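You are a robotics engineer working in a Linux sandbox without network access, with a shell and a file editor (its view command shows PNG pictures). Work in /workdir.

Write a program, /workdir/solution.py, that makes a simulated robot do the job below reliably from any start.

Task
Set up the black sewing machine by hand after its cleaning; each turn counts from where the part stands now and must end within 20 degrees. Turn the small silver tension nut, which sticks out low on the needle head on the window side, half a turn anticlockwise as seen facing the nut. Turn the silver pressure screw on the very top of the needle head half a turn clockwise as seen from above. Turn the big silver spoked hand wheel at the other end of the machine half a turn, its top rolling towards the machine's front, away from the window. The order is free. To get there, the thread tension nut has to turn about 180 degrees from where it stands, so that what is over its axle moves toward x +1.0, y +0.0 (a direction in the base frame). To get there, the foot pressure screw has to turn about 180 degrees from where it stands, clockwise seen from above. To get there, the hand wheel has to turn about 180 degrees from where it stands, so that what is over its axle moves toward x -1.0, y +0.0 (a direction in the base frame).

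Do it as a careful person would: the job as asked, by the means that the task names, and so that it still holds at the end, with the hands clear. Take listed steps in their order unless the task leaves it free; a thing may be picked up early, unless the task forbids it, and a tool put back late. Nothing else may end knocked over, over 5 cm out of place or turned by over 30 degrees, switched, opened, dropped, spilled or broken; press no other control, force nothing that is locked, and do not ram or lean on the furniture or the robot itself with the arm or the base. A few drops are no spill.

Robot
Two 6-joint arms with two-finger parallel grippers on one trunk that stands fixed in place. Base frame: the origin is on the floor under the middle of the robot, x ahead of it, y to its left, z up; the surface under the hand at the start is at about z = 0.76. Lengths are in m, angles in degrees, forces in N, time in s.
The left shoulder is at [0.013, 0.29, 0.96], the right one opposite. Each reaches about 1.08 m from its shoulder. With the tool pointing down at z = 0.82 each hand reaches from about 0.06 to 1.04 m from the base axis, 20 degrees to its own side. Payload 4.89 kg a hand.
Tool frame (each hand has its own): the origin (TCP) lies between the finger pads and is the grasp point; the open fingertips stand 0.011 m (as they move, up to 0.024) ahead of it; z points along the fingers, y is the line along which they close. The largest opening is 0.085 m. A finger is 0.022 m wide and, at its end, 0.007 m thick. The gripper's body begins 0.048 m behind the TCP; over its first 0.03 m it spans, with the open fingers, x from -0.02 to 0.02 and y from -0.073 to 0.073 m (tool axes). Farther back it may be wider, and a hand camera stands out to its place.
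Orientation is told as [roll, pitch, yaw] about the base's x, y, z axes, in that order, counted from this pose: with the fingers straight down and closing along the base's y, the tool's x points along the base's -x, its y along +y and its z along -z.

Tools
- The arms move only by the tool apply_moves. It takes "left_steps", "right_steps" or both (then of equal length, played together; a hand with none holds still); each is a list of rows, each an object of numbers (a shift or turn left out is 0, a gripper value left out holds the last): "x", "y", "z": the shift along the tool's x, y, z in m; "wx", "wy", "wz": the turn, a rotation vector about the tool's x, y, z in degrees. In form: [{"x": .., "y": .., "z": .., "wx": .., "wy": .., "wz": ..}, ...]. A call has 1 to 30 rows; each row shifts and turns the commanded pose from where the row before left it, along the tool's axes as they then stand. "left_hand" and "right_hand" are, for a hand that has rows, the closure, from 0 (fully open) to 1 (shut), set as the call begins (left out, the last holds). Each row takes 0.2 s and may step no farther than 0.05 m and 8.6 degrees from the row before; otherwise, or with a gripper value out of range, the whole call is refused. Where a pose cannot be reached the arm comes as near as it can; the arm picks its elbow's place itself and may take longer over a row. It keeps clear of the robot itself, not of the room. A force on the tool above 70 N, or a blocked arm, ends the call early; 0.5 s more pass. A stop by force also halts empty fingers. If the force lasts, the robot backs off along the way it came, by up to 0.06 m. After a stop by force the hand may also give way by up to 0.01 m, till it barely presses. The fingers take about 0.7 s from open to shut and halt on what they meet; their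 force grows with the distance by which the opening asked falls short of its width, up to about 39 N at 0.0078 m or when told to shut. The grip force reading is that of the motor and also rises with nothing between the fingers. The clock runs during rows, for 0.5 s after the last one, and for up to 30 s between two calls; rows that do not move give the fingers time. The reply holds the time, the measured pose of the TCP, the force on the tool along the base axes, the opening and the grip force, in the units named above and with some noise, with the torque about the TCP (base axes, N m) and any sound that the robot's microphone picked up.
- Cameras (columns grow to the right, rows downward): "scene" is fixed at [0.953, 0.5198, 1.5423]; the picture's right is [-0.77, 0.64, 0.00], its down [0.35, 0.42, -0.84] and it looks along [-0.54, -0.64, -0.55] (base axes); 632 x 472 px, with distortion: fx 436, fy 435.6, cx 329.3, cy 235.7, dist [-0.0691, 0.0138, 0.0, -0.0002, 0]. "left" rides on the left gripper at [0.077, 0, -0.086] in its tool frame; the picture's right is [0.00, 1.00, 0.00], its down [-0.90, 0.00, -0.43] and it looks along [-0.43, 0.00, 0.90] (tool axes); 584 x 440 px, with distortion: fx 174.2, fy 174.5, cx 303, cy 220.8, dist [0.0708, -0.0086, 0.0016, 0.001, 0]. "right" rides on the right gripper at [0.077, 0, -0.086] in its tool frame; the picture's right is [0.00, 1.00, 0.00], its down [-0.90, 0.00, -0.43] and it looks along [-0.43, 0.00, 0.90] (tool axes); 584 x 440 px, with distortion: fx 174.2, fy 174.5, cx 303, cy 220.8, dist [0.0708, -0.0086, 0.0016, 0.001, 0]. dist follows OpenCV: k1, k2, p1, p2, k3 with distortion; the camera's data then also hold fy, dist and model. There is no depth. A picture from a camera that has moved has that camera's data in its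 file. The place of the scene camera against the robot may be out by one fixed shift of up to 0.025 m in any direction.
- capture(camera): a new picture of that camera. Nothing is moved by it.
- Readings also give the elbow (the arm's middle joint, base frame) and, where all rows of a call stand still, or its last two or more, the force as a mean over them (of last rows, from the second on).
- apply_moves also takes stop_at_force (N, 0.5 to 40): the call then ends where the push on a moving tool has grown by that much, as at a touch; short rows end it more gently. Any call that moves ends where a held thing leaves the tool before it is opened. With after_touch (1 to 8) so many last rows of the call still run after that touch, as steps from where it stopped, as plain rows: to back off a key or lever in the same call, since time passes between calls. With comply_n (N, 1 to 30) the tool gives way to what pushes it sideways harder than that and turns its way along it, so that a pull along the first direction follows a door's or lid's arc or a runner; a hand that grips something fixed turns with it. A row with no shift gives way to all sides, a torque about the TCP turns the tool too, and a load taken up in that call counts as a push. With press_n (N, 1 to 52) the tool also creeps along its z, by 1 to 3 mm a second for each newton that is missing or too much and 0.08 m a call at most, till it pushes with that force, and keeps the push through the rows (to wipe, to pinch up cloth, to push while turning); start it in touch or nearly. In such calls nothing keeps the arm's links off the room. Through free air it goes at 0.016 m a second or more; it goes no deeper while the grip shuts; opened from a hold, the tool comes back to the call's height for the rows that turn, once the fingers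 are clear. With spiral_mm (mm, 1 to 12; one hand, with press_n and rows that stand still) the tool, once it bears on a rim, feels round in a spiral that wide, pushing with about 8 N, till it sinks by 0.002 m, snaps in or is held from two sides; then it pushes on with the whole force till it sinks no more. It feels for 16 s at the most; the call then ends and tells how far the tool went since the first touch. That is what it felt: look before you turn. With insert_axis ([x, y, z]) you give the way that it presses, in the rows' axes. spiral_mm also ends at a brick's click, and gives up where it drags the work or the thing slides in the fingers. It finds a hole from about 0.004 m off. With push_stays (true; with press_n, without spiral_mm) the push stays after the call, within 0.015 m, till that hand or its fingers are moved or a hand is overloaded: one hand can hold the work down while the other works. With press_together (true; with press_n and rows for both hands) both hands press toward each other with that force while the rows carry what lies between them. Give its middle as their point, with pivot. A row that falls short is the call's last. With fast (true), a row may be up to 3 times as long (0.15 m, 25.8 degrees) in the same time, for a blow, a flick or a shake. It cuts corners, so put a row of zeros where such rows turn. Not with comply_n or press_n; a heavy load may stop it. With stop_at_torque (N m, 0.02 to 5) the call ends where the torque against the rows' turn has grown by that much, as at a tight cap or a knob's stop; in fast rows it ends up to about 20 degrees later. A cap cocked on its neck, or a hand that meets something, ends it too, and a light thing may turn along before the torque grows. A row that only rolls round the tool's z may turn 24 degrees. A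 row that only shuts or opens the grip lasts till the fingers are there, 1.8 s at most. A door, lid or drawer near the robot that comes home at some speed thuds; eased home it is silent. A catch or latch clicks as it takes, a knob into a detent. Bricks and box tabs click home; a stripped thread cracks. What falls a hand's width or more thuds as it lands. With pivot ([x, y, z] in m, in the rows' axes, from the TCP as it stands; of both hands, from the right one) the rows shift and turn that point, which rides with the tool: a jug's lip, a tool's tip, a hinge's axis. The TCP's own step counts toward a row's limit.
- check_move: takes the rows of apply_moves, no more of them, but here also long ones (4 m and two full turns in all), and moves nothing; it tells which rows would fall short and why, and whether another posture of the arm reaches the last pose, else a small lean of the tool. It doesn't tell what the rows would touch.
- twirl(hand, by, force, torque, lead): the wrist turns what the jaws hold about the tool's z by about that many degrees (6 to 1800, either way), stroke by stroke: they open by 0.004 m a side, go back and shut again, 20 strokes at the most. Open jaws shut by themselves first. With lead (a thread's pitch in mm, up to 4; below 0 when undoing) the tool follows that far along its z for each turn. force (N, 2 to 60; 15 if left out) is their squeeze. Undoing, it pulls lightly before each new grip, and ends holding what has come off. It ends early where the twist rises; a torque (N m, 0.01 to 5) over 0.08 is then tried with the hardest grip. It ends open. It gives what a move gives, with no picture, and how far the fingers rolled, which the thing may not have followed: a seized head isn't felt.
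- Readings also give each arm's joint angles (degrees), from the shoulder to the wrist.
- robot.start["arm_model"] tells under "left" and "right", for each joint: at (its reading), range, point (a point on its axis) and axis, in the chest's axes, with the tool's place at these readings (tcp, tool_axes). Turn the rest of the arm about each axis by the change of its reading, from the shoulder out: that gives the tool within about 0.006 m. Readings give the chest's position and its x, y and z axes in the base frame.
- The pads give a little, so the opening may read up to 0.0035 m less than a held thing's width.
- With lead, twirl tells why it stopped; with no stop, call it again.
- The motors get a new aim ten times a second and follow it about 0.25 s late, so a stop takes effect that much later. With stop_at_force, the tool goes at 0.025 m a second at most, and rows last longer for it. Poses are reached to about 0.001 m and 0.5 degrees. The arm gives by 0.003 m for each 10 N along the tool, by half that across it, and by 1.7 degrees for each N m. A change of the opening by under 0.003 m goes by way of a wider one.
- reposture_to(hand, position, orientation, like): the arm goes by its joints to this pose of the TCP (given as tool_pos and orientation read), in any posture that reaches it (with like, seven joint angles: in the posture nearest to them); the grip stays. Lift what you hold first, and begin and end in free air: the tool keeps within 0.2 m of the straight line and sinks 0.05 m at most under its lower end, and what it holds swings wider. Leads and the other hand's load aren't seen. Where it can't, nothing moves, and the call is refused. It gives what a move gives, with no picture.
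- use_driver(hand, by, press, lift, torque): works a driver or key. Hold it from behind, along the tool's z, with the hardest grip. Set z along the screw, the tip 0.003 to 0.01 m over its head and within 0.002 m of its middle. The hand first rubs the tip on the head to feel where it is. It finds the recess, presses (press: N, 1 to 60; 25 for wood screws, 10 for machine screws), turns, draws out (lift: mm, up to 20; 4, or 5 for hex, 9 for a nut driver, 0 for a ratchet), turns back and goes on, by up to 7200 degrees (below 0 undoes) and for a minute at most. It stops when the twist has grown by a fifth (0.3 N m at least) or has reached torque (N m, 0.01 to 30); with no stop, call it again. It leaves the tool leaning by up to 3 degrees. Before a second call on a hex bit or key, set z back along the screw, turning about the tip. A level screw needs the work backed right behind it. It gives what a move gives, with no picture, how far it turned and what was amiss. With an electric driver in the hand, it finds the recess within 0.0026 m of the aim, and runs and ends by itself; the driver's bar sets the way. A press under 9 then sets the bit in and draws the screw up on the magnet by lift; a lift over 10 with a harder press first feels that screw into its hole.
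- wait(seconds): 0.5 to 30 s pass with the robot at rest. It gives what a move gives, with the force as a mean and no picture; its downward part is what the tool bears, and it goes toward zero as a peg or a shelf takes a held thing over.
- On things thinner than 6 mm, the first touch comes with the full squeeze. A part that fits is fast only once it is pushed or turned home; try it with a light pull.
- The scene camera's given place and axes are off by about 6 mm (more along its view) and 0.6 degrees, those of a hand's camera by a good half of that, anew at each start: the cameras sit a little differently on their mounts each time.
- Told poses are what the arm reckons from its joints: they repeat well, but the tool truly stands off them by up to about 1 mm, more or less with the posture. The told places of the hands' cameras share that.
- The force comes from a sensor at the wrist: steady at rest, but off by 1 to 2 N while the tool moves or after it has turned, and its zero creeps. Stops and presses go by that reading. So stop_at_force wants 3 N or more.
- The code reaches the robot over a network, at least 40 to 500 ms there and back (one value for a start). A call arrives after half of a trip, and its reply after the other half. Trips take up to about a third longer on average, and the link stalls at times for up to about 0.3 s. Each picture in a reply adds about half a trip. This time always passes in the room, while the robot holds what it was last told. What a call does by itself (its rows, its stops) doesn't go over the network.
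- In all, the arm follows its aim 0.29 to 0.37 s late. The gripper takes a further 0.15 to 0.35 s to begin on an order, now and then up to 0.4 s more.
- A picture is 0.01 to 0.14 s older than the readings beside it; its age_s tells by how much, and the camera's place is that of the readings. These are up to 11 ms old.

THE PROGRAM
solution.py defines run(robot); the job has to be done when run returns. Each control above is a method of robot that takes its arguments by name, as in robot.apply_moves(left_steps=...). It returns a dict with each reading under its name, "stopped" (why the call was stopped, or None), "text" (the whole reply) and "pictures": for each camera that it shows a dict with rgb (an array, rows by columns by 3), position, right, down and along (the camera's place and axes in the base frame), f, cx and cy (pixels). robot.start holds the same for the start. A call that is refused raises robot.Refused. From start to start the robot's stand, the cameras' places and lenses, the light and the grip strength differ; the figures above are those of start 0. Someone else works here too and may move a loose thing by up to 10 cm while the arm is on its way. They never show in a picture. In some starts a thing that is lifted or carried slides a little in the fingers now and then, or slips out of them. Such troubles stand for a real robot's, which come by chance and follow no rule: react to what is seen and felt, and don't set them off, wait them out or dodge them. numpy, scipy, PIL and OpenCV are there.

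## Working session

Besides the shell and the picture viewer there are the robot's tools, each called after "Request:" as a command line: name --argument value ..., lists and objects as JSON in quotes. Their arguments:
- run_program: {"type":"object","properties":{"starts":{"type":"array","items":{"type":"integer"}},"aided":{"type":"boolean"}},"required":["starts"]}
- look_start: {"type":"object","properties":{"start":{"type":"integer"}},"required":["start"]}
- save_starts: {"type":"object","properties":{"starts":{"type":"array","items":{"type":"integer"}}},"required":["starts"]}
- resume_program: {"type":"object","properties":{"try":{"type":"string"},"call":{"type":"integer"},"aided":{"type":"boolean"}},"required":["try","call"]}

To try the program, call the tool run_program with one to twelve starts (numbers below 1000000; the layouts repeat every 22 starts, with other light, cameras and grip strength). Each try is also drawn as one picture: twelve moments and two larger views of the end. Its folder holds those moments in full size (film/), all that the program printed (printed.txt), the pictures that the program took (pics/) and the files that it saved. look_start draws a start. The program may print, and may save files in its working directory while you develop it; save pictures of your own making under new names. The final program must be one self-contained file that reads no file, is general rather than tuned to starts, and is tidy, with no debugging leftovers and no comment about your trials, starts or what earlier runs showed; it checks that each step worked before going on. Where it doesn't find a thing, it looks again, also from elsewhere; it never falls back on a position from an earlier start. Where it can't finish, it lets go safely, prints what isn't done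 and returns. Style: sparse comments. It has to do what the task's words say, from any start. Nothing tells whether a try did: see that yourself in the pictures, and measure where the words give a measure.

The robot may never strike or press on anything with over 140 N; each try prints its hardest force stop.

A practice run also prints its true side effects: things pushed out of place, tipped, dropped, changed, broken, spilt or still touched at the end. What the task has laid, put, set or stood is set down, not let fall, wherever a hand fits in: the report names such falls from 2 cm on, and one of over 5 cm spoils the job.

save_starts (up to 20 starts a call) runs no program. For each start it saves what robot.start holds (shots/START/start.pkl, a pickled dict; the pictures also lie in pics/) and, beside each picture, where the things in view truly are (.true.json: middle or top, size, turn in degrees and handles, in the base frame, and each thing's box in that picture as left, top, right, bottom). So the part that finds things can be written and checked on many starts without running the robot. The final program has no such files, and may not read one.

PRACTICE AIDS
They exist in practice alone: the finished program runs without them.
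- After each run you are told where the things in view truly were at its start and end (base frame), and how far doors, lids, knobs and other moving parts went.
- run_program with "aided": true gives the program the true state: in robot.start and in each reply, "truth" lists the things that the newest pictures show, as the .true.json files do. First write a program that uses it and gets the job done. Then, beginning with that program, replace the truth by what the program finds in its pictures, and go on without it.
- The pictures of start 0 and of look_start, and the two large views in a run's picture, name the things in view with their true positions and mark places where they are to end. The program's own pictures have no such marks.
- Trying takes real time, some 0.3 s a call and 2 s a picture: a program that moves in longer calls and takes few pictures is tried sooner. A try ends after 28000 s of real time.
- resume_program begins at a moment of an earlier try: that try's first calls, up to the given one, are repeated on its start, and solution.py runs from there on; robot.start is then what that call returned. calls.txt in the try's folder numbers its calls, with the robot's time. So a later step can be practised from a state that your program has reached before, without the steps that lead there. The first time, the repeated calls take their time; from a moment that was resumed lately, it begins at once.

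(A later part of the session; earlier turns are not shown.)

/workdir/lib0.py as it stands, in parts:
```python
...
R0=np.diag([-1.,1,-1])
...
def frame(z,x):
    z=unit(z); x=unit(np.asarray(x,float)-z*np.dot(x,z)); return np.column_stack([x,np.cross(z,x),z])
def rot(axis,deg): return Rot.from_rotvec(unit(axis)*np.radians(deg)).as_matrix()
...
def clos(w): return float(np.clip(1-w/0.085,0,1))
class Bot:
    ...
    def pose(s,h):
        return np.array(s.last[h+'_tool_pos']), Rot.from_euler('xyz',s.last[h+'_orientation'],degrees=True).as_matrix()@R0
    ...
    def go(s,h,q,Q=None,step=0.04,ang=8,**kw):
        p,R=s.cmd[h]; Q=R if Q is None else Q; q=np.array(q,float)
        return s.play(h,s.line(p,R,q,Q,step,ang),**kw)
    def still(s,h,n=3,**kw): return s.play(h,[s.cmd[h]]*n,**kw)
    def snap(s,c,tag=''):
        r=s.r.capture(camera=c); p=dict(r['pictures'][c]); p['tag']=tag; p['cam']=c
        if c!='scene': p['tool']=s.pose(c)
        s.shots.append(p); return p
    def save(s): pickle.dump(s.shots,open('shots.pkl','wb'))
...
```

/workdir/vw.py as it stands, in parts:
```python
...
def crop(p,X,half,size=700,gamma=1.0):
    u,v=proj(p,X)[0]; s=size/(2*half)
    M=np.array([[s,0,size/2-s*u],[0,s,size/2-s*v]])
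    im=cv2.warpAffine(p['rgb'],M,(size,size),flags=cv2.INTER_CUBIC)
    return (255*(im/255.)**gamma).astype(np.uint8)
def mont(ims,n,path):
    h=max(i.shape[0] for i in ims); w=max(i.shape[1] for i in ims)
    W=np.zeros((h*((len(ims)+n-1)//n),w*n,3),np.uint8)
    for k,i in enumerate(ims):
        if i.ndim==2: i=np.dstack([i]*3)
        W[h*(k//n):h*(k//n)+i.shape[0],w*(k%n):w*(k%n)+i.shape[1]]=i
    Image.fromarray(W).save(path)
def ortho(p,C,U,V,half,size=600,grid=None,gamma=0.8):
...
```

```bash
cd /workdir; cat $(ls -d runs/* | tail -1)/printed.txt
```

```text
   3.2 r  [ 0.6495 -0.3172  1.1773] e [-0.5 -0.2 -0.7] [-0.   0.3 -0. ] J [-3, 13, 0, 70, 83, 90, 87] F [6.8, -1.1, -0.6] T [0.14, 0.99, 0.08] w 0.0851 0.0
   6.5 r  [ 0.6495 -0.3177  0.978 ] e [-0.5 -0.7  0. ] [-0.3 -0.1 -0.4] J [-26, 38, 0, 86, 34, 26, 0] F [5.6, 3.2, -3.8] T [0.54, 0.0, 0.79] w 0.0296 0.0
   9.6 r pre [ 0.6355 -0.3166  1.0324] e [-0.4 -1.1 -0.2] [-0.3 -0.  -0.1] J [-27, 33, 0, 85, 29, 26, 76] F [5.5, 1.1, -0.2] T [0.0, 0.01, 0.77] w 0.0296 0.1
  12.3 r in [ 0.6352 -0.2762  1.0328] e [-0.7 -0.7  0.2] [-0.3 -0.1 -0.1] J [-23, 32, 0, 87, 29, 23, 76] F [0.1, -0.1, 0.4] T [-0.06, -0.01, 0.03] w 0.0296 0.1
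  14.1 r zero [ 0.6352 -0.2763  1.0328] e [-0.7 -0.8  0.2] [-0.3 -0.1 -0.1] J [-23, 32, 0, 87, 29, 23, 76] F [-0.2, 0.1, 0.2] T [-0.03, -0.01, 0.0] w 0.0296 0.0
  16.7 r grip [ 0.6357 -0.2763  1.0321] e [-0.2 -0.8 -0.5] [-0.4 -0.1 -0.2] J [-23, 32, 0, 87, 30, 23, 76] F [1.6, 0.5, 0.2] T [0.07, -0.09, 0.0] w 0.0163 40.6
  19.0 r arc [ 0.6107 -0.2761  1.0178] e [ 0.2 -0.6 -0.4] [ 0.   0.1 -0.1] J [-24, 30, 0, 93, 33, 24, 46] F [2.8, 1.5, -1.3] T [0.26, 0.02, -0.1] w 0.0163 41.0
  20.5 r rest [ 0.6106 -0.2761  1.0178] e [ 0.1 -0.6 -0.4] [-0.1  0.1 -0.2] J [-24, 30, 0, 93, 33, 24, 46] F [4.7, 0.9, -0.8] T [0.08, 0.05, 0.12] w 0.0163 40.8
  22.6 r arc [ 0.5956 -0.2762  0.9928] e [-0.1 -0.7 -0.3] [-0.2 -0.  -0.2] J [-25, 30, 0, 97, 37, 24, 16] F [2.0, 2.0, -2.2] T [0.31, 0.02, 0.06] w 0.0163 40.4
  24.1 r rest [ 0.5956 -0.2762  0.9928] e [-0.1 -0.7 -0.3] [-0.2  0.1 -0.1] J [-25, 30, 0, 97, 37, 24, 16] F [0.6, 1.6, -2.1] T [0.16, 0.13, 0.13] w 0.0163 40.5
  26.1 r arc [ 0.595  -0.2762  0.964 ] e [-0.4 -0.7  0.1] [ 0.   0.3 -0.3] J [-25, 32, 0, 98, 40, 24, -14] F [1.4, 3.0, -3.7] T [0.66, 0.04, -0.08] w 0.0163 40.5
  27.6 r rest [ 0.595  -0.2762  0.9639] e [-0.4 -0.7  0. ] [-0.1  0.3 -0.2] J [-25, 32, 0, 98, 41, 24, -14] F [2.3, 2.0, -4.1] T [0.65, 0.03, 0.16] w 0.0163 39.9
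  29.7 r arc [ 0.6092 -0.2758  0.9385] e [-0.6 -0.3  0. ] [-0.1  0.2 -0.1] J [-24, 36, 0, 96, 43, 24, -44] F [0.1, 3.7, -4.5] T [0.79, 0.17, -0.1] w 0.0163 41.1
  31.1 r rest [ 0.6092 -0.2758  0.9385] e [-0.6 -0.3  0. ] [-0.3  0.2 -0.2] J [-24, 36, 0, 96, 43, 24, -44] F [0.7, 4.0, -5.0] T [0.64, 0.25, -0.15] w 0.0163 40.6
  33.2 r arc [ 0.6344 -0.2761  0.9238] e [-0.5 -0.6  0.1] [-0.1  0.1  0. ] J [-23, 40, 0, 92, 42, 23, -74] F [-0.7, 4.0, -5.3] T [0.59, 0.15, -0.43] w 0.0163 41.2
  34.6 r rest [ 0.6345 -0.2761  0.9237] e [-0.4 -0.6  0. ] [ 0.   0.1 -0.1] J [-23, 40, 0, 92, 42, 23, -74] F [-2.0, 4.1, -5.3] T [0.77, -0.07, -0.47] w 0.0163 41.1
  36.7 r arc [ 0.6634 -0.276   0.923 ] e [-0.7 -0.5 -0.4] [-0.1  0.2 -0.1] J [-22, 43, 0, 86, 39, 22, -104] F [-2.7, 4.7, -5.9] T [0.97, 0.04, -0.51] w 0.0163 41.5
  38.2 r rest [ 0.6637 -0.276   0.9231] e [-0.4 -0.5 -0.3] [-0.3  0.  -0.1] J [-22, 43, 0, 86, 40, 22, -104] F [-2.8, 3.7, -5.8] T [0.87, 0.06, -0.54] w 0.0163 40.2
  40.5 r open [ 0.6635 -0.2771  0.9236] e [-0.6 -1.6  0.2] [-0.3  0.1 -0.2] J [-22, 43, 0, 86, 40, 22, -104] F [-2.8, 1.3, -7.9] T [0.87, 0.0, -0.57] w 0.0296 0.0
  41.5 r out [ 0.663  -0.3166  0.9241] e [-1.1 -1.1  0.7] [-0.4  0.  -0.2] J [-26, 44, 0, 84, 39, 25, -104] F [-3.0, 3.5, -5.9] T [0.9, 0.01, -0.47] w 0.03 0.1
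  45.2 r  [ 0.6489 -0.3178  0.978 ] e [-1.1 -0.8  0. ] [-0.1 -0.2  0.1] J [-26, 38, 0, 85, 34, 26, 0] F [0.3, 2.6, -3.4] T [0.55, 0.01, 0.01] w 0.03 0.1
  48.8 r  [ 0.6495 -0.3174  1.1777] e [-0.5 -0.4 -0.3] [-0.1  0.1 -0. ] J [-3, 13, 0, 70, 83, 90, 87] F [1.1, -2.4, -0.4] T [0.35, 0.19, 0.06] w 0.03 0.1
  52.1 r  [ 0.3986 -0.3004  1.2699] e [-1.4 -0.4 -0.1] [-0.1 -0.2 -0. ] J [-2, -18, 0, 86, 68, 90, -2] F [-5.3, -0.9, 0.2] T [0.18, -0.75, -0.02] w 0.03 0.1
  55.1 l  [0.664  0.0609 1.1179] e [ 0.  -0.1 -0.1] [ 0.1 -0.1 -0.1] J [20, 28, 0, 59, 87, 90, 20] F [-0.5, 0.8, 0.5] T [-0.12, -0.09, 0.02] w 0.0 33.0
  58.4 l  [0.6644 0.0608 1.0619] e [ 0.4 -0.2 -1.1] [0.2 0.  0.1] J [20, 28, 0, 66, 94, 90, 110] F [0.1, 5.1, 0.0] T [-0.73, -0.08, -0.08] w 0.0 32.9
  60.1 l zero [0.6643 0.0608 1.0621] e [ 0.3 -0.2 -0.9] [ 0.2 -0.   0. ] J [20, 28, 0, 66, 94, 90, 110] F [-0.2, 5.2, -0.2] T [-0.75, -0.11, -0.09] w 0.0 33.1
  62.8 l touch [0.6643 0.0611 1.0489] e [ 0.3  0.1 10.9] [ 0.2 -0.   0. ] J [20, 28, 0, 68, 96, 90, 110] F [-0.4, -0.4, 1.3] T [0.05, -0.04, 0.01] w 0.0 31.0
STOP stopped in row 10 (left hand): the force on the tool changed by as much as was asked; the commanded pose now lies on the row's line, as far along as the tool got | stopped in row 10 (left hand): the force on the tool changed by as much as was asked; the commanded pose now lies on the row's line, as far along as the tool got
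  64.3 l rest [0.6643 0.0611 1.049 ] e [0.  0.  0.1] [0. 0. 0.] J [20, 28, 0, 68, 96, 90, 110] F [0.0, -0.1, 0.4] T [-0.01, -0.01, 0.02] w 0.0 30.5
  65.3 l  [0.6643 0.0611 1.0632] e [0.3 0.1 0.2] [0. 0. 0.] J [20, 28, 0, 66, 94, 90, 110] F [-0.2, 0.1, -0.6] T [-0.01, -0.04, -0.02] w 0.0 33.6
  66.8 l  [0.6637 0.1381 1.0676] e [-0.3  0.1 -0.4] [-0.5 -0.1  0. ] J [13, 22, 0, 74, 96, 90, 103] F [0.0, -0.2, 0.2] T [0.03, -0.01, 0.0] w 0.0851 0.0
```

```bash
cd /workdir; python3 -c "
from vw import *
S=pickle.load(open('runs/006_start37/shots.pkl','rb'))
Sc=np.array([0.664,0.061,1.024]); N=np.array([0.691,0.091,0.912]); W=np.array([0.65,-0.257,0.978])
X=[1,0,0];Y=[0,1,0];Z=[0,0,1];mZ=[0,0,-1];mY=[0,-1,0]
print([(i,p['tag']) for i,p in enumerate(S)])
mont([S[1]['rgb'],S[3]['rgb'],S[4]['rgb'],ortho(S[0],W,X,mZ,.08,470),ortho(S[5],W,X,mZ,.08,470),crop(S[6],Sc,60,470),S[7]['rgb'],crop(S[8],Sc,60,470)],3,'pics/a.png')
"; tail -3 runs/006_start37/calls.txt
```

```text
[(0, 'w'), (1, ''), (2, 'w'), (3, 'w'), (4, ''), (5, 'w'), (6, 's'), (7, ''), (8, 's')]
37 65.5 s capture
38 66.8 s apply_moves
39 67.0 s capture
```

View /workdir/pics/a.png

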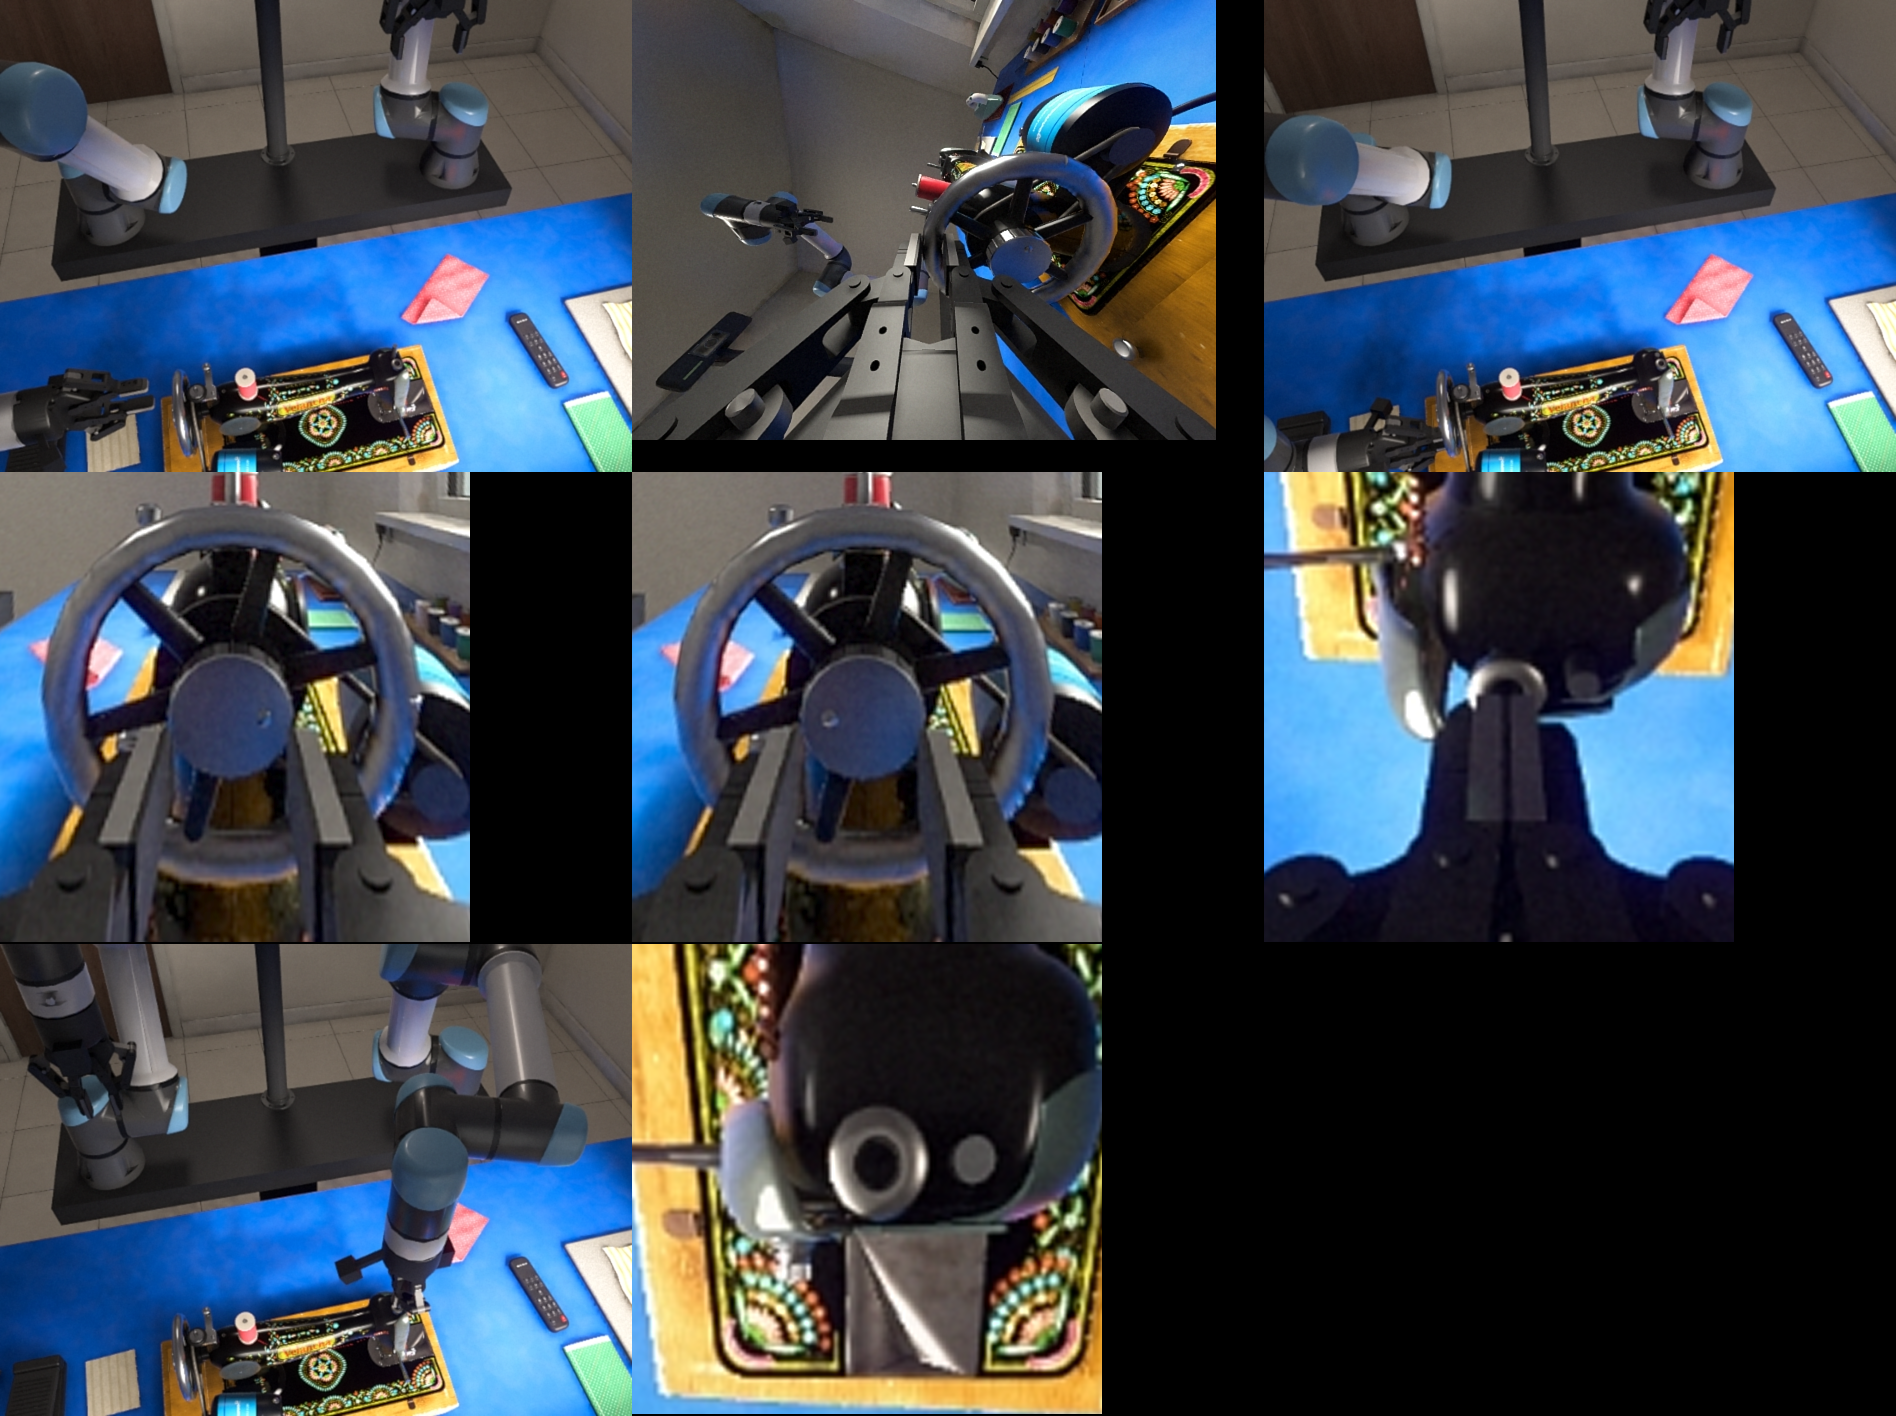

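```bash
cd /workdir; cat lib0.py > solution.py; cat >> solution.py <<'E'
def run(robot):
    b=Bot(robot)
    S=np.array([0.664,0.061,1.025]); N=np.array([0.691,0.091,0.912])
    h='left'
    for yaw in (0,45,90,135):
        b.go(h,S+[0,0,0.03],rot(Z,yaw)@R0,grip=clos(0.025))
        b.go(h,S+[0,0,0.008],stop_at_force=3,step=0.002,tag=f'probe{yaw}')
        print('depth',S[2]+0.024-b.pose(h)[0][2])
        b.go(h,S+[0,0,0.03])
    b.go(h,S+[0,0,0.03],rot(Z,90)@R0)
    b.go(h,S+[0,0,0.024-0.0045],stop_at_force=3,step=0.002,tag='in')
    b.still(h,5,grip=1,tag='grip')
    for k in range(6):
        p,R=b.cmd[h]
        b.go(h,p,rot(Z,-30)@R,tag='turn')
    b.still(h,3,tag='rest')
    b.still(h,3,grip=clos(0.025),tag='open')
    b.go(h,S+[0,0,0.07]); 
    b.go(h,S+[0.02,0.13,0.07],R0)
    U=frame(-Y-np.tan(np.radians(3))*Z,-X)
    z=U[:,2]
    b.go(h,N-z*0.08,U,grip=1)
    b.go(h,N-z*0.04)
    b.go(h,N-z*0.02,stop_at_force=3,step=0.002,tag='touch')
    b.go(h,N-z*0.04)
    for a in (0,45,90,135):
        b.go(h,N-z*0.035,rot(z,-a)@U,grip=clos(0.02))
        b.go(h,N-z*0.008,stop_at_force=3,step=0.002,tag=f'probe{a}')
        print('tip y',b.pose(h)[0][1]-0.024)
        b.go(h,N-z*0.035)
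    b.go(h,N-z*0.035,rot(z,-60)@U); b.go(h,N-z*0.035,U)
    b.go(h,N-z*(0.024-0.002),stop_at_force=3,step=0.002,tag='in')
    b.still(h,5,grip=1,tag='grip'); b.snap(h); b.snap('scene')
    for k in range(6):
        p,R=b.cmd[h]
        b.go(h,p,rot(z,-30)@R,tag='turn')
    b.still(h,3,tag='rest'); b.snap('scene')
    b.still(h,3,grip=clos(0.02),tag='open')
    b.go(h,N-z*0.08)
    b.save()
E
```

```text
(no output)
```

Request:
resume_program --try "runs/006_start37" --call 38 --aided true

```text
start 37: the program ran to its end; ended at 177 s after 57 calls; force stops 0; side effects: none; picture: runs/007_start37/film.png
truly, at the start (base frame, m): thread tension nut middle [0.691, 0.091, 0.912], turned to 0.0 degrees (shut 0.0, open 240.0); foot pressure screw middle [0.664, 0.061, 1.018], turned to 0.0 degrees (shut 0.0, open 240.0); hand wheel middle [0.65, -0.253, 0.978], turned to 0.0 degrees (shut 0.0, open 360.0); bobbin winder middle [0.632, -0.217, 1.026], slid to -0.0 (shut 0.0, open 0.006); red thread spool middle [0.651, -0.16, 1.033], turned -90.0 degrees; winder spindle shaft middle [0.65, -0.23, 1.036], turned to 0.0 degrees (shut 0.0, open 360.0); clutch knob middle [0.65, -0.268, 0.978], turned to 0.0 degrees (shut 0.0, open 70.0); stitch length lever middle [0.599, -0.171, 0.908], slid to 0.027 (shut 0.0, open 0.041)
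truly, at the end (base frame, m): thread tension nut middle [0.691, 0.091, 0.912], turned to 177.2 degrees (shut 0.0, open 240.0); foot pressure screw middle [0.664, 0.061, 1.018], turned to 0.0 degrees (shut 0.0, open 240.0); hand wheel middle [0.65, -0.253, 0.978], turned to 179.8 degrees (shut 0.0, open 360.0); take-up lever middle [0.673, 0.064, 0.949], slid to 0.0378 (shut -0.001, open 0.04); presser foot middle [0.662, 0.06, 0.902], slid to 0.0086 (shut 0.0, open 0.011); slide plate middle [0.644, 0.113, 0.827], slid to 0.0 (shut 0.0, open 0.058); presser foot lever middle [0.716, 0.057, 0.946], turned to 68.3 degrees (shut 0.0, open 70.0); needle bar middle [0.647, 0.06, 0.928], slid to 0.027 (shut -0.001, open 0.028); feed dog middle [0.647, 0.06, 0.825], slid to 0.0 (shut -0.003, open 0.005); sewing machine middle [0.663, -0.097, 0.913], turned to -0.0 degrees (shut 0.0, open 48.0); sewing machine base middle [0.655, -0.076, 0.792], turned -90.0 degrees; remote control middle [0.58, 0.42, 0.769], turned -84.0 degrees; red dotted remote cover middle [0.406, 0.287, 0.764], its own corners [[0.38, 0.4, 0.761], [0.419, 0.247, 0.779], [0.418, 0.247, 0.777], [0.379, 0.4, 0.763]], 45% lying open; finished green remote cover middle [0.797, 0.465, 0.765]; green thread spool middle [1.005, 0.25, 0.796], turned -90.0 degrees; bobbin winder middle [0.632, -0.217, 1.026], slid to -0.0 (shut 0.0, open 0.006)
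truly, parts that move: thread tension nut turns from 0 (shut) to 240 (open) degrees: 0 at the start, 0 to 177.2 on the way, 177.2 at the end; foot pressure screw turns from 0 (shut) to 240 (open) degrees: 0 at the start, 0 to 0 on the way, 0 at the end; hand wheel turns from 0 (shut) to 360 (open) degrees: 0 at the start, -0.3 to 179.8 on the way, 179.8 at the end; bobbin winder slides from 0 (shut) to 6 (open) mm: -0 at the start, -0 to -0 on the way, -0 at the end; winder spindle shaft turns from 0 (shut) to 360 (open) degrees: 0 at the start, 0 to 0 on the way, -0 at the end; clutch knob turns from 0 (shut) to 70 (open) degrees: 0 at the start, 0 to 0 on the way, 0 at the end; stitch length lever slides from 0 (shut) to 41 (open) mm: 27 at the start, 26.8 to 27 on the way, 26.8 at the end; motor pulley turns from 0 (shut) to 360 (open) degrees: 0 at the start, -0.9 to 606.7 on the way, 606.7 at the end
on the tool changed by as much as was asked; the commanded pose now lies on the row's line, as far along as the tool got | stopped in row 14 (left hand): the force on the tool changed by as much as was asked; the commanded pose now lies on the row's line, as far along as the tool got
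tip y 0.07819999999999999
 148.1 l  [0.6912 0.1256 0.9137] e [ 0.2 -0.4 -0.1] [0.  0.1 0.1] J [-7, 42, 0, 90, 66, 8, 69] F [-0.4, -0.2, 0.1] T [0.02, -0.01, 0.05] w 0.0199 0.1
 151.0 l  [0.6911 0.1257 0.9139] e [ 0.1 -0.3  0.1] [-0.1  0.1  0.1] J [-8, 42, 0, 89, 62, 8, -8] F [0.3, -2.5, 1.2] T [0.21, 0.11, -0.02] w 0.0199 0.2
 153.7 l  [0.6911 0.1257 0.9136] e [ 0.1 -0.3 -0.2] [-0.2  0.3  0.1] J [-8, 42, 0, 88, 62, 8, -69] F [-0.6, -5.4, 0.7] T [0.2, 0.16, 0.21] w 0.0199 0.0
 155.9 l in [0.6917 0.1125 0.9133] e [ 0.7 -0.5  0.1] [-0.2  0.3  0.1] J [-6, 42, 0, 89, 66, 7, -65] F [0.2, 1.2, 0.1] T [0.0, 0.03, -0.02] w 0.0199 0.0
 158.2 l grip [0.6916 0.1125 0.913 ] e [ 0.6 -0.5 -0.2] [-0.2  0.3  0.1] J [-6, 42, 0, 89, 66, 7, -65] F [-0.1, 1.4, 0.2] T [0.03, 0.03, -0.05] w 0.0112 40.9
 160.4 l turn [0.6913 0.1124 0.9126] e [ 0.3 -0.6 -0.6] [-0.1  0.3  0. ] J [-6, 42, 0, 90, 67, 7, -34] F [1.3, 1.8, 0.7] T [0.14, -0.01, -0.17] w 0.0112 40.7
 162.0 l turn [0.691  0.1124 0.9125] e [ 0.  -0.6 -0.7] [0.  0.2 0. ] J [-6, 42, 0, 90, 68, 7, -4] F [-0.3, 1.7, 0.0] T [0.08, -0.07, -0.32] w 0.0112 40.8
 164.2 l turn [0.6909 0.1125 0.9124] e [-0.1 -0.5 -0.8] [ 0.1  0.5 -0.1] J [-6, 42, 0, 90, 68, 7, 26] F [0.4, 2.5, 0.1] T [0.05, -0.1, -0.33] w 0.0108 41.0
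 166.8 l turn [0.6908 0.1124 0.9125] e [-0.2 -0.6 -0.7] [-0.   0.2 -0.2] J [-6, 42, 0, 89, 66, 7, 55] F [1.4, 2.1, -3.1] T [0.01, -0.14, -0.39] w 0.0108 41.2
 168.4 l turn [0.6906 0.1124 0.9127] e [-0.4 -0.6 -0.5] [ 0.   0.5 -0.2] J [-6, 42, 0, 90, 67, 7, 86] F [-3.3, 4.5, -2.8] T [-0.12, -0.17, -0.31] w 0.0112 40.7
 170.1 l turn [0.6906 0.1124 0.9129] e [-0.4 -0.6 -0.3] [-0.1  0.3 -0.1] J [-6, 42, 0, 89, 66, 7, 114] F [-4.5, 4.9, -1.3] T [-0.18, -0.2, -0.14] w 0.0112 41.5
 171.6 l rest [0.6906 0.1124 0.9129] e [-0.4 -0.6 -0.3] [-0.1  0.4 -0.1] J [-6, 42, 0, 89, 66, 7, 115] F [-5.1, 4.8, -1.2] T [-0.31, -0.21, -0.15] w 0.0112 41.1
 175.4 l open [0.6906 0.1124 0.9119] e [-0.4 -0.6 -1.3] [-0.2  0.4  0. ] J [-6, 42, 0, 89, 66, 7, 114] F [-0.7, 6.2, -0.6] T [-0.16, -0.21, 0.03] w 0.0196 0.1
 176.7 l  [0.6911 0.1707 0.9165] e [ 0.1 -0.2  0.3] [-0.1  0.4  0. ] J [-12, 43, 0, 86, 53, 12, 104] F [-1.0, 5.6, -0.7] T [-0.18, -0.24, 0.05] w 0.0196 0.0
```

```bash
cd /workdir; cut -c1-200 $(ls -d runs/* | tail -1)/printed.txt | grep -v "^STOP"
```

```text
  70.1 l  [0.6645 0.0608 1.0543] e [ 0.5 -0.2 -0.7] [ 0.3 -0.   0. ] J [20, 28, 0, 67, 95, 90, 20] F [-0.3, -4.8, 0.2] T [0.68, 0.04, 0.09] w 0.0249 0.0
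  73.3 l probe0 [0.6646 0.0609 1.0358] e [ 0.6 -0.1  2.8] [ 0.2 -0.   0. ] J [20, 28, 0, 70, 98, 90, 20] F [0.3, -0.3, 1.1] T [0.02, 0.02, 0.0] w 0.0249 0.0
depth 0.013199999999999878
  74.4 l  [0.6637 0.0608 1.0552] e [-0.3 -0.2  0.2] [0.1 0.  0. ] J [20, 28, 0, 67, 95, 90, 20] F [0.1, -0.4, -0.3] T [0.05, 0.0, -0.03] w 0.0249 0.0
  76.4 l  [0.6639 0.0608 1.0545] e [-0.1 -0.2 -0.5] [ 0.2  0.2 -0. ] J [20, 28, 0, 67, 95, 90, 65] F [0.2, 2.1, -0.6] T [-0.3, -0.03, -0.07] w 0.0249 0.1
  78.5 l probe45 [0.6642 0.0613 1.0461] e [ 0.2  0.3 13.1] [ 0.2  0.2 -0. ] J [20, 28, 0, 68, 96, 90, 65] F [-0.1, 0.6, 0.7] T [-0.06, 0.0, 0.02] w 0.0253 0.4
depth 0.0028999999999999027
  79.6 l  [0.664  0.061  1.0556] e [0.  0.  0.6] [ 0.  -0.   0.1] J [20, 28, 0, 67, 95, 90, 65] F [-0.9, 0.3, 0.4] T [-0.05, -0.11, -0.01] w 0.0249 0.1
  81.6 l  [0.6638 0.0611 1.0552] e [-0.2  0.1  0.2] [ 0.1 -0.1  0.1] J [20, 28, 0, 68, 96, 90, 110] F [0.0, 2.4, 0.0] T [-0.35, -0.03, -0.05] w 0.0249 0.1
  83.5 l probe90 [0.6643 0.0611 1.0499] e [ 0.3  0.1 16.9] [ 0.1 -0.1  0.1] J [20, 28, 0, 68, 96, 90, 110] F [0.6, 0.3, 0.7] T [-0.02, -0.06, 0.02] w 0.0253 0.3
depth -0.0009000000000001229
  84.6 l  [0.6625 0.0605 1.0552] e [-1.5 -0.5  0.2] [0. 0. 0.] J [20, 28, 0, 68, 96, 90, 110] F [0.5, -0.4, -0.3] T [0.05, 0.07, 0.01] w 0.0249 0.0
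  86.6 l  [0.6631 0.0606 1.0553] e [-0.9 -0.4  0.3] [-0.2  0.1  0.1] J [20, 28, 0, 68, 96, 90, 155] F [-0.1, 1.7, -0.5] T [-0.25, -0.02, -0.02] w 0.0249 0.1
  88.3 l probe135 [0.6633 0.0604 1.051 ] e [-0.7 -0.6 18. ] [-0.2 -0.1 -0. ] J [20, 28, 0, 68, 96, 90, 155] F [0.1, -0.3, 1.5] T [0.04, 0.02, 0.01] w 0.0249 0.1
depth -0.0020000000000000018
  89.4 l  [0.6635 0.0616 1.0551] e [-0.5  0.6  0.1] [-0.1  0.1 -0. ] J [20, 28, 0, 68, 96, 90, 155] F [-0.1, -0.6, -0.2] T [0.06, -0.03, -0.01] w 0.0249 0.0
  91.5 l  [0.6635 0.0615 1.0553] e [-0.5  0.5  0.3] [-0.2  0.2 -0.2] J [20, 28, 0, 68, 96, 90, 109] F [-0.3, -1.4, 0.4] T [0.19, -0.02, 0.03] w 0.0249 0.0
  93.2 l in [0.6639 0.0614 1.0503] e [-0.1  0.4  5.8] [-0.2  0.1 -0.1] J [20, 28, 0, 68, 96, 90, 110] F [0.4, -0.6, 0.4] T [0.09, -0.06, 0.01] w 0.0253 0.4
  95.6 l grip [0.6638 0.0614 1.0503] e [-0.1  0.   0. ] [0. 0. 0.] J [20, 28, 0, 68, 96, 90, 110] F [-0.2, 0.0, 0.0] T [0.0, -0.03, 0.01] w 0.0 31.8
  97.3 l turn [0.6637 0.0614 1.0504] e [-0.2  0.   0.1] [ 0.  -0.   0.1] J [20, 28, 0, 68, 96, 90, 80] F [-0.3, -1.3, 0.1] T [0.18, -0.03, 0.03] w 0.0 32.7
  98.9 l turn [0.6637 0.0614 1.0505] e [-0.2  0.   0.2] [0.  0.  0.2] J [20, 28, 0, 68, 96, 90, 50] F [0.1, -3.2, 0.1] T [0.45, 0.06, 0.06] w 0.0 32.3
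 100.6 l turn [0.6638 0.0615 1.0504] e [-0.1  0.1  0.1] [ 0.1 -0.   0.1] J [20, 28, 0, 68, 96, 90, 20] F [-0.2, -4.8, -0.3] T [0.67, 0.05, 0.11] w 0.0 32.4
 102.3 l turn [0.6638 0.0615 1.0506] e [-0.1  0.1  0.3] [ 0.  -0.   0.2] J [20, 28, 0, 68, 96, 90, -10] F [0.1, -6.2, 0.5] T [0.88, 0.12, 0.14] w 0.0 31.8
 103.9 l turn [0.6639 0.0615 1.0505] e [0.  0.1 0.2] [ 0.3  0.1 -0. ] J [20, 28, 0, 68, 96, 90, -40] F [-0.3, -8.6, 0.7] T [1.24, 0.09, 0.17] w 0.0 31.7
 105.6 l turn [0.6638 0.0615 1.0504] e [-0.1  0.1  0.1] [ 0.3 -0.   0.1] J [20, 28, 0, 68, 96, 91, -70] F [-0.2, -9.6, 0.7] T [1.35, 0.12, 0.19] w 0.0 32.6
 107.0 l rest [0.6638 0.0615 1.0504] e [-0.1  0.1  0.1] [ 0.3 -0.   0.2] J [20, 28, 0, 68, 96, 91, -70] F [-0.6, -9.7, 0.7] T [1.38, 0.08, 0.19] w 0.0 32.9
 109.1 l open [0.6638 0.0615 1.0504] e [-0.1  0.1  0.1] [ 0.3 -0.   0.2] J [20, 28, 0, 68, 96, 91, -70] F [-0.4, -9.5, 0.9] T [1.35, 0.11, 0.2] w 0.0249 0.2
 110.4 l  [0.664  0.0613 1.0955] e [0.  0.3 0.5] [ 0.3 -0.1  0.2] J [20, 28, 0, 62, 90, 91, -70] F [-0.2, -9.7, 0.8] T [1.39, 0.13, 0.19] w 0.0249 0.1
 113.6 l  [0.6833 0.1905 1.0959] e [-0.7 -0.5  0.9] [ 0.1  0.2 -0. ] J [9, 22, 0, 70, 92, 90, 9] F [-0.2, -4.8, 0.4] T [0.67, 0.05, 0.09] w 0.0249 0.0
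 116.7 l  [0.6905 0.1717 0.9175] e [-0.5  0.8  1.3] [0.2 0.1 0.3] J [-12, 42, 0, 87, 55, 12, -74] F [3.2, -5.5, 2.4] T [0.31, 0.2, -0.48] w 0.0 33.6
 117.8 l  [0.6903 0.1314 0.9154] e [-0.7  0.5  1.3] [ 0.1  0.1 -0. ] J [-8, 42, 0, 89, 62, 9, -69] F [3.4, -5.3, 2.0] T [0.27, 0.2, -0.52] w 0.0 32.9
 120.2 l touch [0.6903 0.1205 0.9143] e [-0.7  9.5  1.3] [ 0.2  0.1 -0. ] J [-7, 42, 0, 90, 66, 8, -66] F [0.4, 1.2, 0.2] T [0.01, 0.02, -0.04] w 0.0 32.8
 121.3 l  [0.6906 0.1312 0.9145] e [-0.4  0.3  0.4] [-0.1 -0.   0.1] J [-8, 42, 0, 89, 63, 8, -68] F [0.0, 0.5, 0.3] T [0.05, 0.0, -0.01] w 0.0 33.0
 123.0 l  [0.6914 0.1259 0.9136] e [ 0.4 -0.1 -0.2] [0.1 0.1 0.1] J [-8, 42, 0, 89, 64, 8, -67] F [0.1, 0.1, -0.2] T [-0.03, 0.01, 0.0] w 0.0199 0.1
 126.6 l probe0 [0.691  0.1027 0.9124] e [ 0.   3.7 -0. ] [0.1 0.2 0.1] J [-5, 42, 0, 91, 74, 6, -59] F [0.3, 0.9, 0.3] T [0.0, 0.01, 0.0] w 0.0199 0.6
tip y 0.07869999999999999
 127.6 l  [0.6913 0.1264 0.9137] e [ 0.3  0.4 -0.1] [ 0.1 -0.1 -0. ] J [-8, 42, 0, 89, 64, 8, -67] F [0.0, 0.2, -0.2] T [-0.02, -0.03, -0.02] w 0.0199 0.1
 129.7 l  [0.6912 0.1264 0.914 ] e [0.2 0.4 0.2] [-0.2 -0.1 -0.1] J [-8, 42, 0, 88, 61, 8, -25] F [0.8, 2.5, 0.4] T [0.01, -0.05, -0.18] w 0.0199 0.0
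 133.5 l probe45 [0.6914 0.1016 0.9132] e [0.4 2.6 0.8] [-0.2 -0.1 -0.1] J [-5, 42, 0, 90, 70, 6, -17] F [-0.3, 0.6, 0.2] T [0.0, 0.01, 0.02] w 0.0199 0.1
tip y 0.0776
 134.6 l  [0.6901 0.1262 0.9131] e [-0.9  0.2 -0.7] [-0.1 -0.   0.2] J [-8, 42, 0, 88, 61, 8, -25] F [0.2, -1.0, 0.4] T [0.09, -0.01, -0.02] w 0.0199 0.1
 136.6 l  [0.6906 0.126  0.9135] e [-0.4  0.  -0.3] [-0.1 -0.   0.1] J [-8, 42, 0, 89, 63, 8, 22] F [-0.1, 1.8, -0.2] T [-0.04, -0.06, -0.04] w 0.0199 0.1
 140.2 l probe90 [0.691  0.1021 0.9122] e [ 0.   3.1 -0.2] [-0.1 -0.   0.1] J [-5, 42, 0, 91, 72, 6, 29] F [-0.1, 1.1, -0.2] T [-0.08, 0.01, 0.03] w 0.0199 0.1
tip y 0.0781
 141.3 l  [0.6912 0.126  0.9139] e [0.2 0.  0.1] [-0.  -0.1  0.1] J [-8, 42, 0, 89, 63, 8, 22] F [0.0, -0.6, -0.3] T [-0.03, -0.01, 0.0] w 0.0199 0.0
 143.4 l  [0.6907 0.1259 0.9137] e [-0.3 -0.1 -0.1] [ 0.3 -0.4  0. ] J [-8, 42, 0, 90, 65, 8, 68] F [-0.6, 1.4, -0.9] T [-0.15, -0.06, 0.09] w 0.0199 0.0
 147.0 l probe135 [0.6904 0.1022 0.9125] e [-0.6  3.2  0.1] [ 0.3 -0.5 -0.1] J [-5, 41, 0, 92, 75, 6, 76] F [-0.4, 2.0, 0.7] T [0.01, 0.01, 0.04] w 0.0199 0.2
tip y 0.07819999999999999
 148.1 l  [0.6912 0.1256 0.9137] e [ 0.2 -0.4 -0.1] [0.  0.1 0.1] J [-7, 42, 0, 90, 66, 8, 69] F [-0.4, -0.2, 0.1] T [0.02, -0.01, 0.05] w 0.0199 0.1
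 151.0 l  [0.6911 0.1257 0.9139] e [ 0.1 -0.3  0.1] [-0.1  0.1  0.1] J [-8, 42, 0, 89, 62, 8, -8] F [0.3, -2.5, 1.2] T [0.21, 0.11, -0.02] w 0.0199 0.2
 153.7 l  [0.6911 0.1257 0.9136] e [ 0.1 -0.3 -0.2] [-0.2  0.3  0.1] J [-8, 42, 0, 88, 62, 8, -69] F [-0.6, -5.4, 0.7] T [0.2, 0.16, 0.21] w 0.0199 0.0
 155.9 l in [0.6917 0.1125 0.9133] e [ 0.7 -0.5  0.1] [-0.2  0.3  0.1] J [-6, 42, 0, 89, 66, 7, -65] F [0.2, 1.2, 0.1] T [0.0, 0.03, -0.02] w 0.0199 0.0
 158.2 l grip [0.6916 0.1125 0.913 ] e [ 0.6 -0.5 -0.2] [-0.2  0.3  0.1] J [-6, 42, 0, 89, 66, 7, -65] F [-0.1, 1.4, 0.2] T [0.03, 0.03, -0.05] w 0.0112 40.9
 160.4 l turn [0.6913 0.1124 0.9126] e [ 0.3 -0.6 -0.6] [-0.1  0.3  0. ] J [-6, 42, 0, 90, 67, 7, -34] F [1.3, 1.8, 0.7] T [0.14, -0.01, -0.17] w 0.0112 40.7
 162.0 l turn [0.691  0.1124 0.9125] e [ 0.  -0.6 -0.7] [0.  0.2 0. ] J [-6, 42, 0, 90, 68, 7, -4] F [-0.3, 1.7, 0.0] T [0.08, -0.07, -0.32] w 0.0112 40.8
 164.2 l turn [0.6909 0.1125 0.9124] e [-0.1 -0.5 -0.8] [ 0.1  0.5 -0.1] J [-6, 42, 0, 90, 68, 7, 26] F [0.4, 2.5, 0.1] T [0.05, -0.1, -0.33] w 0.0108 41.0
 166.8 l turn [0.6908 0.1124 0.9125] e [-0.2 -0.6 -0.7] [-0.   0.2 -0.2] J [-6, 42, 0, 89, 66, 7, 55] F [1.4, 2.1, -3.1] T [0.01, -0.14, -0.39] w 0.0108 41.2
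 168.4 l turn [0.6906 0.1124 0.9127] e [-0.4 -0.6 -0.5] [ 0.   0.5 -0.2] J [-6, 42, 0, 90, 67, 7, 86] F [-3.3, 4.5, -2.8] T [-0.12, -0.17, -0.31] w 0.0112 40.7
 170.1 l turn [0.6906 0.1124 0.9129] e [-0.4 -0.6 -0.3] [-0.1  0.3 -0.1] J [-6, 42, 0, 89, 66, 7, 114] F [-4.5, 4.9, -1.3] T [-0.18, -0.2, -0.14] w 0.0112 41.5
 171.6 l rest [0.6906 0.1124 0.9129] e [-0.4 -0.6 -0.3] [-0.1  0.4 -0.1] J [-6, 42, 0, 89, 66, 7, 115] F [-5.1, 4.8, -1.2] T [-0.31, -0.21, -0.15] w 0.0112 41.1
 175.4 l open [0.6906 0.1124 0.9119] e [-0.4 -0.6 -1.3] [-0.2  0.4  0. ] J [-6, 42, 0, 89, 66, 7, 114] F [-0.7, 6.2, -0.6] T [-0.16, -0.21, 0.03] w 0.0196 0.1
 176.7 l  [0.6911 0.1707 0.9165] e [ 0.1 -0.2  0.3] [-0.1  0.4  0. ] J [-12, 43, 0, 86, 53, 12, 104] F [-1.0, 5.6, -0.7] T [-0.18, -0.24, 0.05] w 0.0196 0.0
```

```bash
cd /workdir; cat lib0.py > solution.py; cat >> solution.py <<'E'
def run(robot):
    b=Bot(robot); b.log=lambda *a:None
    S=np.array([0.664,0.061,1.025]); N=np.array([0.691,0.091,0.912])
    h='left'
    for off in (0,0.005):
      for yaw in (-50,-40,-30,-20,-10,0,10,20,30,40,50,60):
        R=rot(Z,yaw)@R0; P=S+R[:,0]*off
        b.go(h,P+[0,0,0.029],R,grip=clos(0.022))
        b.go(h,P+[0,0,0.012],stop_at_force=3,step=0.002,tag=f'probe{yaw}')
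        p=b.pose(h)[0]
        print('off',off,'yaw',yaw,'depth',round((S[2]+0.024-p[2])*1e3,1),np.round((p-P)[:2]*1e3,1),b.last['left_wrist_torque'])
        b.go(h,P+[0,0,0.029])
E
```

```text
(no output)
```

Request:
resume_program --try "runs/006_start37" --call 38 --aided true

```text
start 37: the program ran to its end; ended at 177 s after 72 calls; force stops 0; side effects: none; picture: runs/008_start37/film.png
truly, at the start (base frame, m): thread tension nut middle [0.691, 0.091, 0.912], turned to 0.0 degrees (shut 0.0, open 240.0); foot pressure screw middle [0.664, 0.061, 1.018], turned to 0.0 degrees (shut 0.0, open 240.0); hand wheel middle [0.65, -0.253, 0.978], turned to 0.0 degrees (shut 0.0, open 360.0); bobbin winder middle [0.632, -0.217, 1.026], slid to -0.0 (shut 0.0, open 0.006); red thread spool middle [0.651, -0.16, 1.033], turned -90.0 degrees; winder spindle shaft middle [0.65, -0.23, 1.036], turned to 0.0 degrees (shut 0.0, open 360.0); clutch knob middle [0.65, -0.268, 0.978], turned to 0.0 degrees (shut 0.0, open 70.0); stitch length lever middle [0.599, -0.171, 0.908], slid to 0.027 (shut 0.0, open 0.041)
truly, at the end (base frame, m): thread tension nut middle [0.691, 0.091, 0.912], turned to 0.0 degrees (shut 0.0, open 240.0); foot pressure screw middle [0.664, 0.061, 1.018], turned to 0.0 degrees (shut 0.0, open 240.0); hand wheel middle [0.65, -0.253, 0.978], turned to 179.8 degrees (shut 0.0, open 360.0); presser foot lever middle [0.716, 0.057, 0.946], turned to 68.4 degrees (shut 0.0, open 70.0); needle bar middle [0.647, 0.06, 0.928], slid to 0.027 (shut -0.001, open 0.028); presser foot middle [0.662, 0.06, 0.902], slid to 0.0086 (shut 0.0, open 0.011); sewing machine middle [0.663, -0.097, 0.913], turned to -0.0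 degrees (shut 0.0, open 48.0); red thread spool middle [0.651, -0.16, 1.033], turned -90.0 degrees; slide plate middle [0.644, 0.113, 0.827], slid to 0.0 (shut 0.0, open 0.058); bobbin winder middle [0.632, -0.217, 1.026], slid to -0.0 (shut 0.0, open 0.006); stitch length lever middle [0.599, -0.171, 0.908], slid to 0.0268 (shut 0.0, open 0.041); winder spindle shaft middle [0.65, -0.23, 1.036], turned to 0.0 degrees (shut 0.0, open 360.0); sewing machine base middle [0.655, -0.076, 0.792], turned -90.0 degrees; motor pulley middle [0.728, -0.24, 0.934], turned to 606.7 degrees (shut 0.0, open 360.0); clutch knob middle [0.65, -0.268, 0.978], turned to 0.0 degrees (shut 0.0, open 70.0); bed latch middle [0.554, -0.179, 0.83], turned to 0.0 degrees (shut 0.0, open 90.0)
truly, parts that move: thread tension nut turns from 0 (shut) to 240 (open) degrees: 0 at the start, 0 to 0 on the way, 0 at the end; foot pressure screw turns from 0 (shut) to 240 (open) degrees: 0 at the start, 0 to 0 on the way, 0 at the end; hand wheel turns from 0 (shut) to 360 (open) degrees: 0 at the start, 0 to 179.8 on the way, 179.8 at the end; bobbin winder slides from 0 (shut) to 6 (open) mm: -0 at the start, -0 to -0 on the way, -0 at the end; winder spindle shaft turns from 0 (shut) to 360 (open) degrees: 0 at the start, 0 to 0 on the way, 0 at the end; clutch knob turns from 0 (shut) to 70 (open) degrees: 0 at the start, 0 to 0 on the way, 0 at the end; stitch length lever slides from 0 (shut) to 41 (open) mm: 27 at the start, 26.8 to 27 on the way, 26.8 at the end; presser foot lever turns from 0 (shut) to 70 (open) degrees: 68.3 at the start, 68.3 to 68.4 on the way, 68.4 at the end
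 as much as was asked; the commanded pose now lies on the row's line, as far along as the tool got | stopped in row 4 (left hand): the force on the tool changed by as much as was asked; the commanded pose now lies on the row's line, as far along as the tool got
off 0.005 yaw -30 depth -2.2 [-0.1 -0.2] [0.05, 0.04, 0.01]
STOP stopped in row 6 (left hand): the force on the tool changed by as much as was asked; the commanded pose now lies on the row's line, as far along as the tool got | stopped in row 6 (left hand): the force on the tool changed by as much as was asked; the commanded pose now lies on the row's line, as far along as the tool got
off 0.005 yaw -20 depth 2.5 [-0.4  1.4] [0.09, -0.11, 0.03]
STOP stopped in row 7 (left hand): the force on the tool changed by as much as was asked; the commanded pose now lies on the row's line, as far along as the tool got | stopped in row 7 (left hand): the force on the tool changed by as much as was asked; the commanded pose now lies on the row's line, as far along as the tool got
off 0.005 yaw -10 depth 3.0 [ 0.4 -0.2] [0.08, -0.01, 0.04]
off 0.005 yaw 0 depth 11.0 [-0.1 -0.9] [-0.05, -0.09, 0.03]
off 0.005 yaw 10 depth 11.1 [-0.2 -0.2] [-0.03, 0.04, 0.03]
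off 0.005 yaw 20 depth 11.1 [-0.  -0.6] [-0.01, 0.01, 0.0]
off 0.005 yaw 30 depth 11.3 [-0.1  0.1] [0.01, 0.09, 0.03]
STOP stopped in row 6 (left hand): the force on the tool changed by as much as was asked; the commanded pose now lies on the row's line, as far along as the tool got | stopped in row 6 (left hand): the force on the tool changed by as much as was asked; the commanded pose now lies on the row's line, as far along as the tool got
off 0.005 yaw 40 depth 1.8 [-1.3  0. ] [0.08, 0.07, 0.01]
STOP stopped in row 5 (left hand): the force on the tool changed by as much as was asked; the commanded pose now lies on the row's line, as far along as the tool got | stopped in row 5 (left hand): the force on the tool changed by as much as was asked; the commanded pose now lies on the row's line, as far along as the tool got
off 0.005 yaw 50 depth -0.2 [ 0.8 -0.5] [0.02, 0.02, -0.01]
STOP stopped in row 5 (left hand): the force on the tool changed by as much as was asked; the commanded pose now lies on the row's line, as far along as the tool got | stopped in row 5 (left hand): the force on the tool changed by as much as was asked; the commanded pose now lies on the row's line, as far along as the tool got
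off 0.005 yaw 60 depth -0.1 [0.1 0.2] [-0.05, 0.1, 0.04]
```

```bash
cd /workdir; cut -c1-200 $(ls -d runs/* | tail -1)/printed.txt | grep -v "^STOP"
```

```text
off 0 yaw -50 depth -2.2 [ 0.4 -0.1] [0.01, -0.03, 0.01]
off 0 yaw -40 depth -2.1 [-0.6 -0.2] [0.08, -0.01, 0.0]
off 0 yaw -30 depth -2.3 [0.2 0.5] [-0.06, -0.06, -0.01]
off 0 yaw -20 depth -1.4 [0.1 0.4] [0.01, -0.11, 0.01]
off 0 yaw -10 depth 1.3 [ 0.  -0.1] [0.04, 0.0, 0.01]
off 0 yaw 0 depth 11.6 [0.5 0. ] [0.02, -0.09, 0.0]
off 0 yaw 10 depth 11.6 [ 0.1 -0.2] [-0.01, 0.04, 0.01]
off 0 yaw 20 depth 11.2 [0.2 0.1] [0.0, 0.05, 0.01]
off 0 yaw 30 depth 11.2 [0.2 0.1] [0.12, -0.08, 0.04]
off 0 yaw 40 depth 3.5 [ 0.4 -0.3] [-0.07, -0.07, 0.01]
off 0 yaw 50 depth 0.2 [-0.4 -0.2] [0.02, -0.02, 0.01]
off 0 yaw 60 depth -0.3 [ 0.8 -0.5] [-0.05, -0.05, 0.01]
off 0.005 yaw -50 depth -2.0 [-1.   0.4] [-0.03, 0.0, 0.0]
off 0.005 yaw -40 depth -2.2 [ 0.4 -0. ] [0.05, 0.02, 0.01]
off 0.005 yaw -30 depth -2.2 [-0.1 -0.2] [0.05, 0.04, 0.01]
off 0.005 yaw -20 depth 2.5 [-0.4  1.4] [0.09, -0.11, 0.03]
off 0.005 yaw -10 depth 3.0 [ 0.4 -0.2] [0.08, -0.01, 0.04]
off 0.005 yaw 0 depth 11.0 [-0.1 -0.9] [-0.05, -0.09, 0.03]
off 0.005 yaw 10 depth 11.1 [-0.2 -0.2] [-0.03, 0.04, 0.03]
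off 0.005 yaw 20 depth 11.1 [-0.  -0.6] [-0.01, 0.01, 0.0]
off 0.005 yaw 30 depth 11.3 [-0.1  0.1] [0.01, 0.09, 0.03]
off 0.005 yaw 40 depth 1.8 [-1.3  0. ] [0.08, 0.07, 0.01]
off 0.005 yaw 50 depth -0.2 [ 0.8 -0.5] [0.02, 0.02, -0.01]
off 0.005 yaw 60 depth -0.1 [0.1 0.2] [-0.05, 0.1, 0.04]
```

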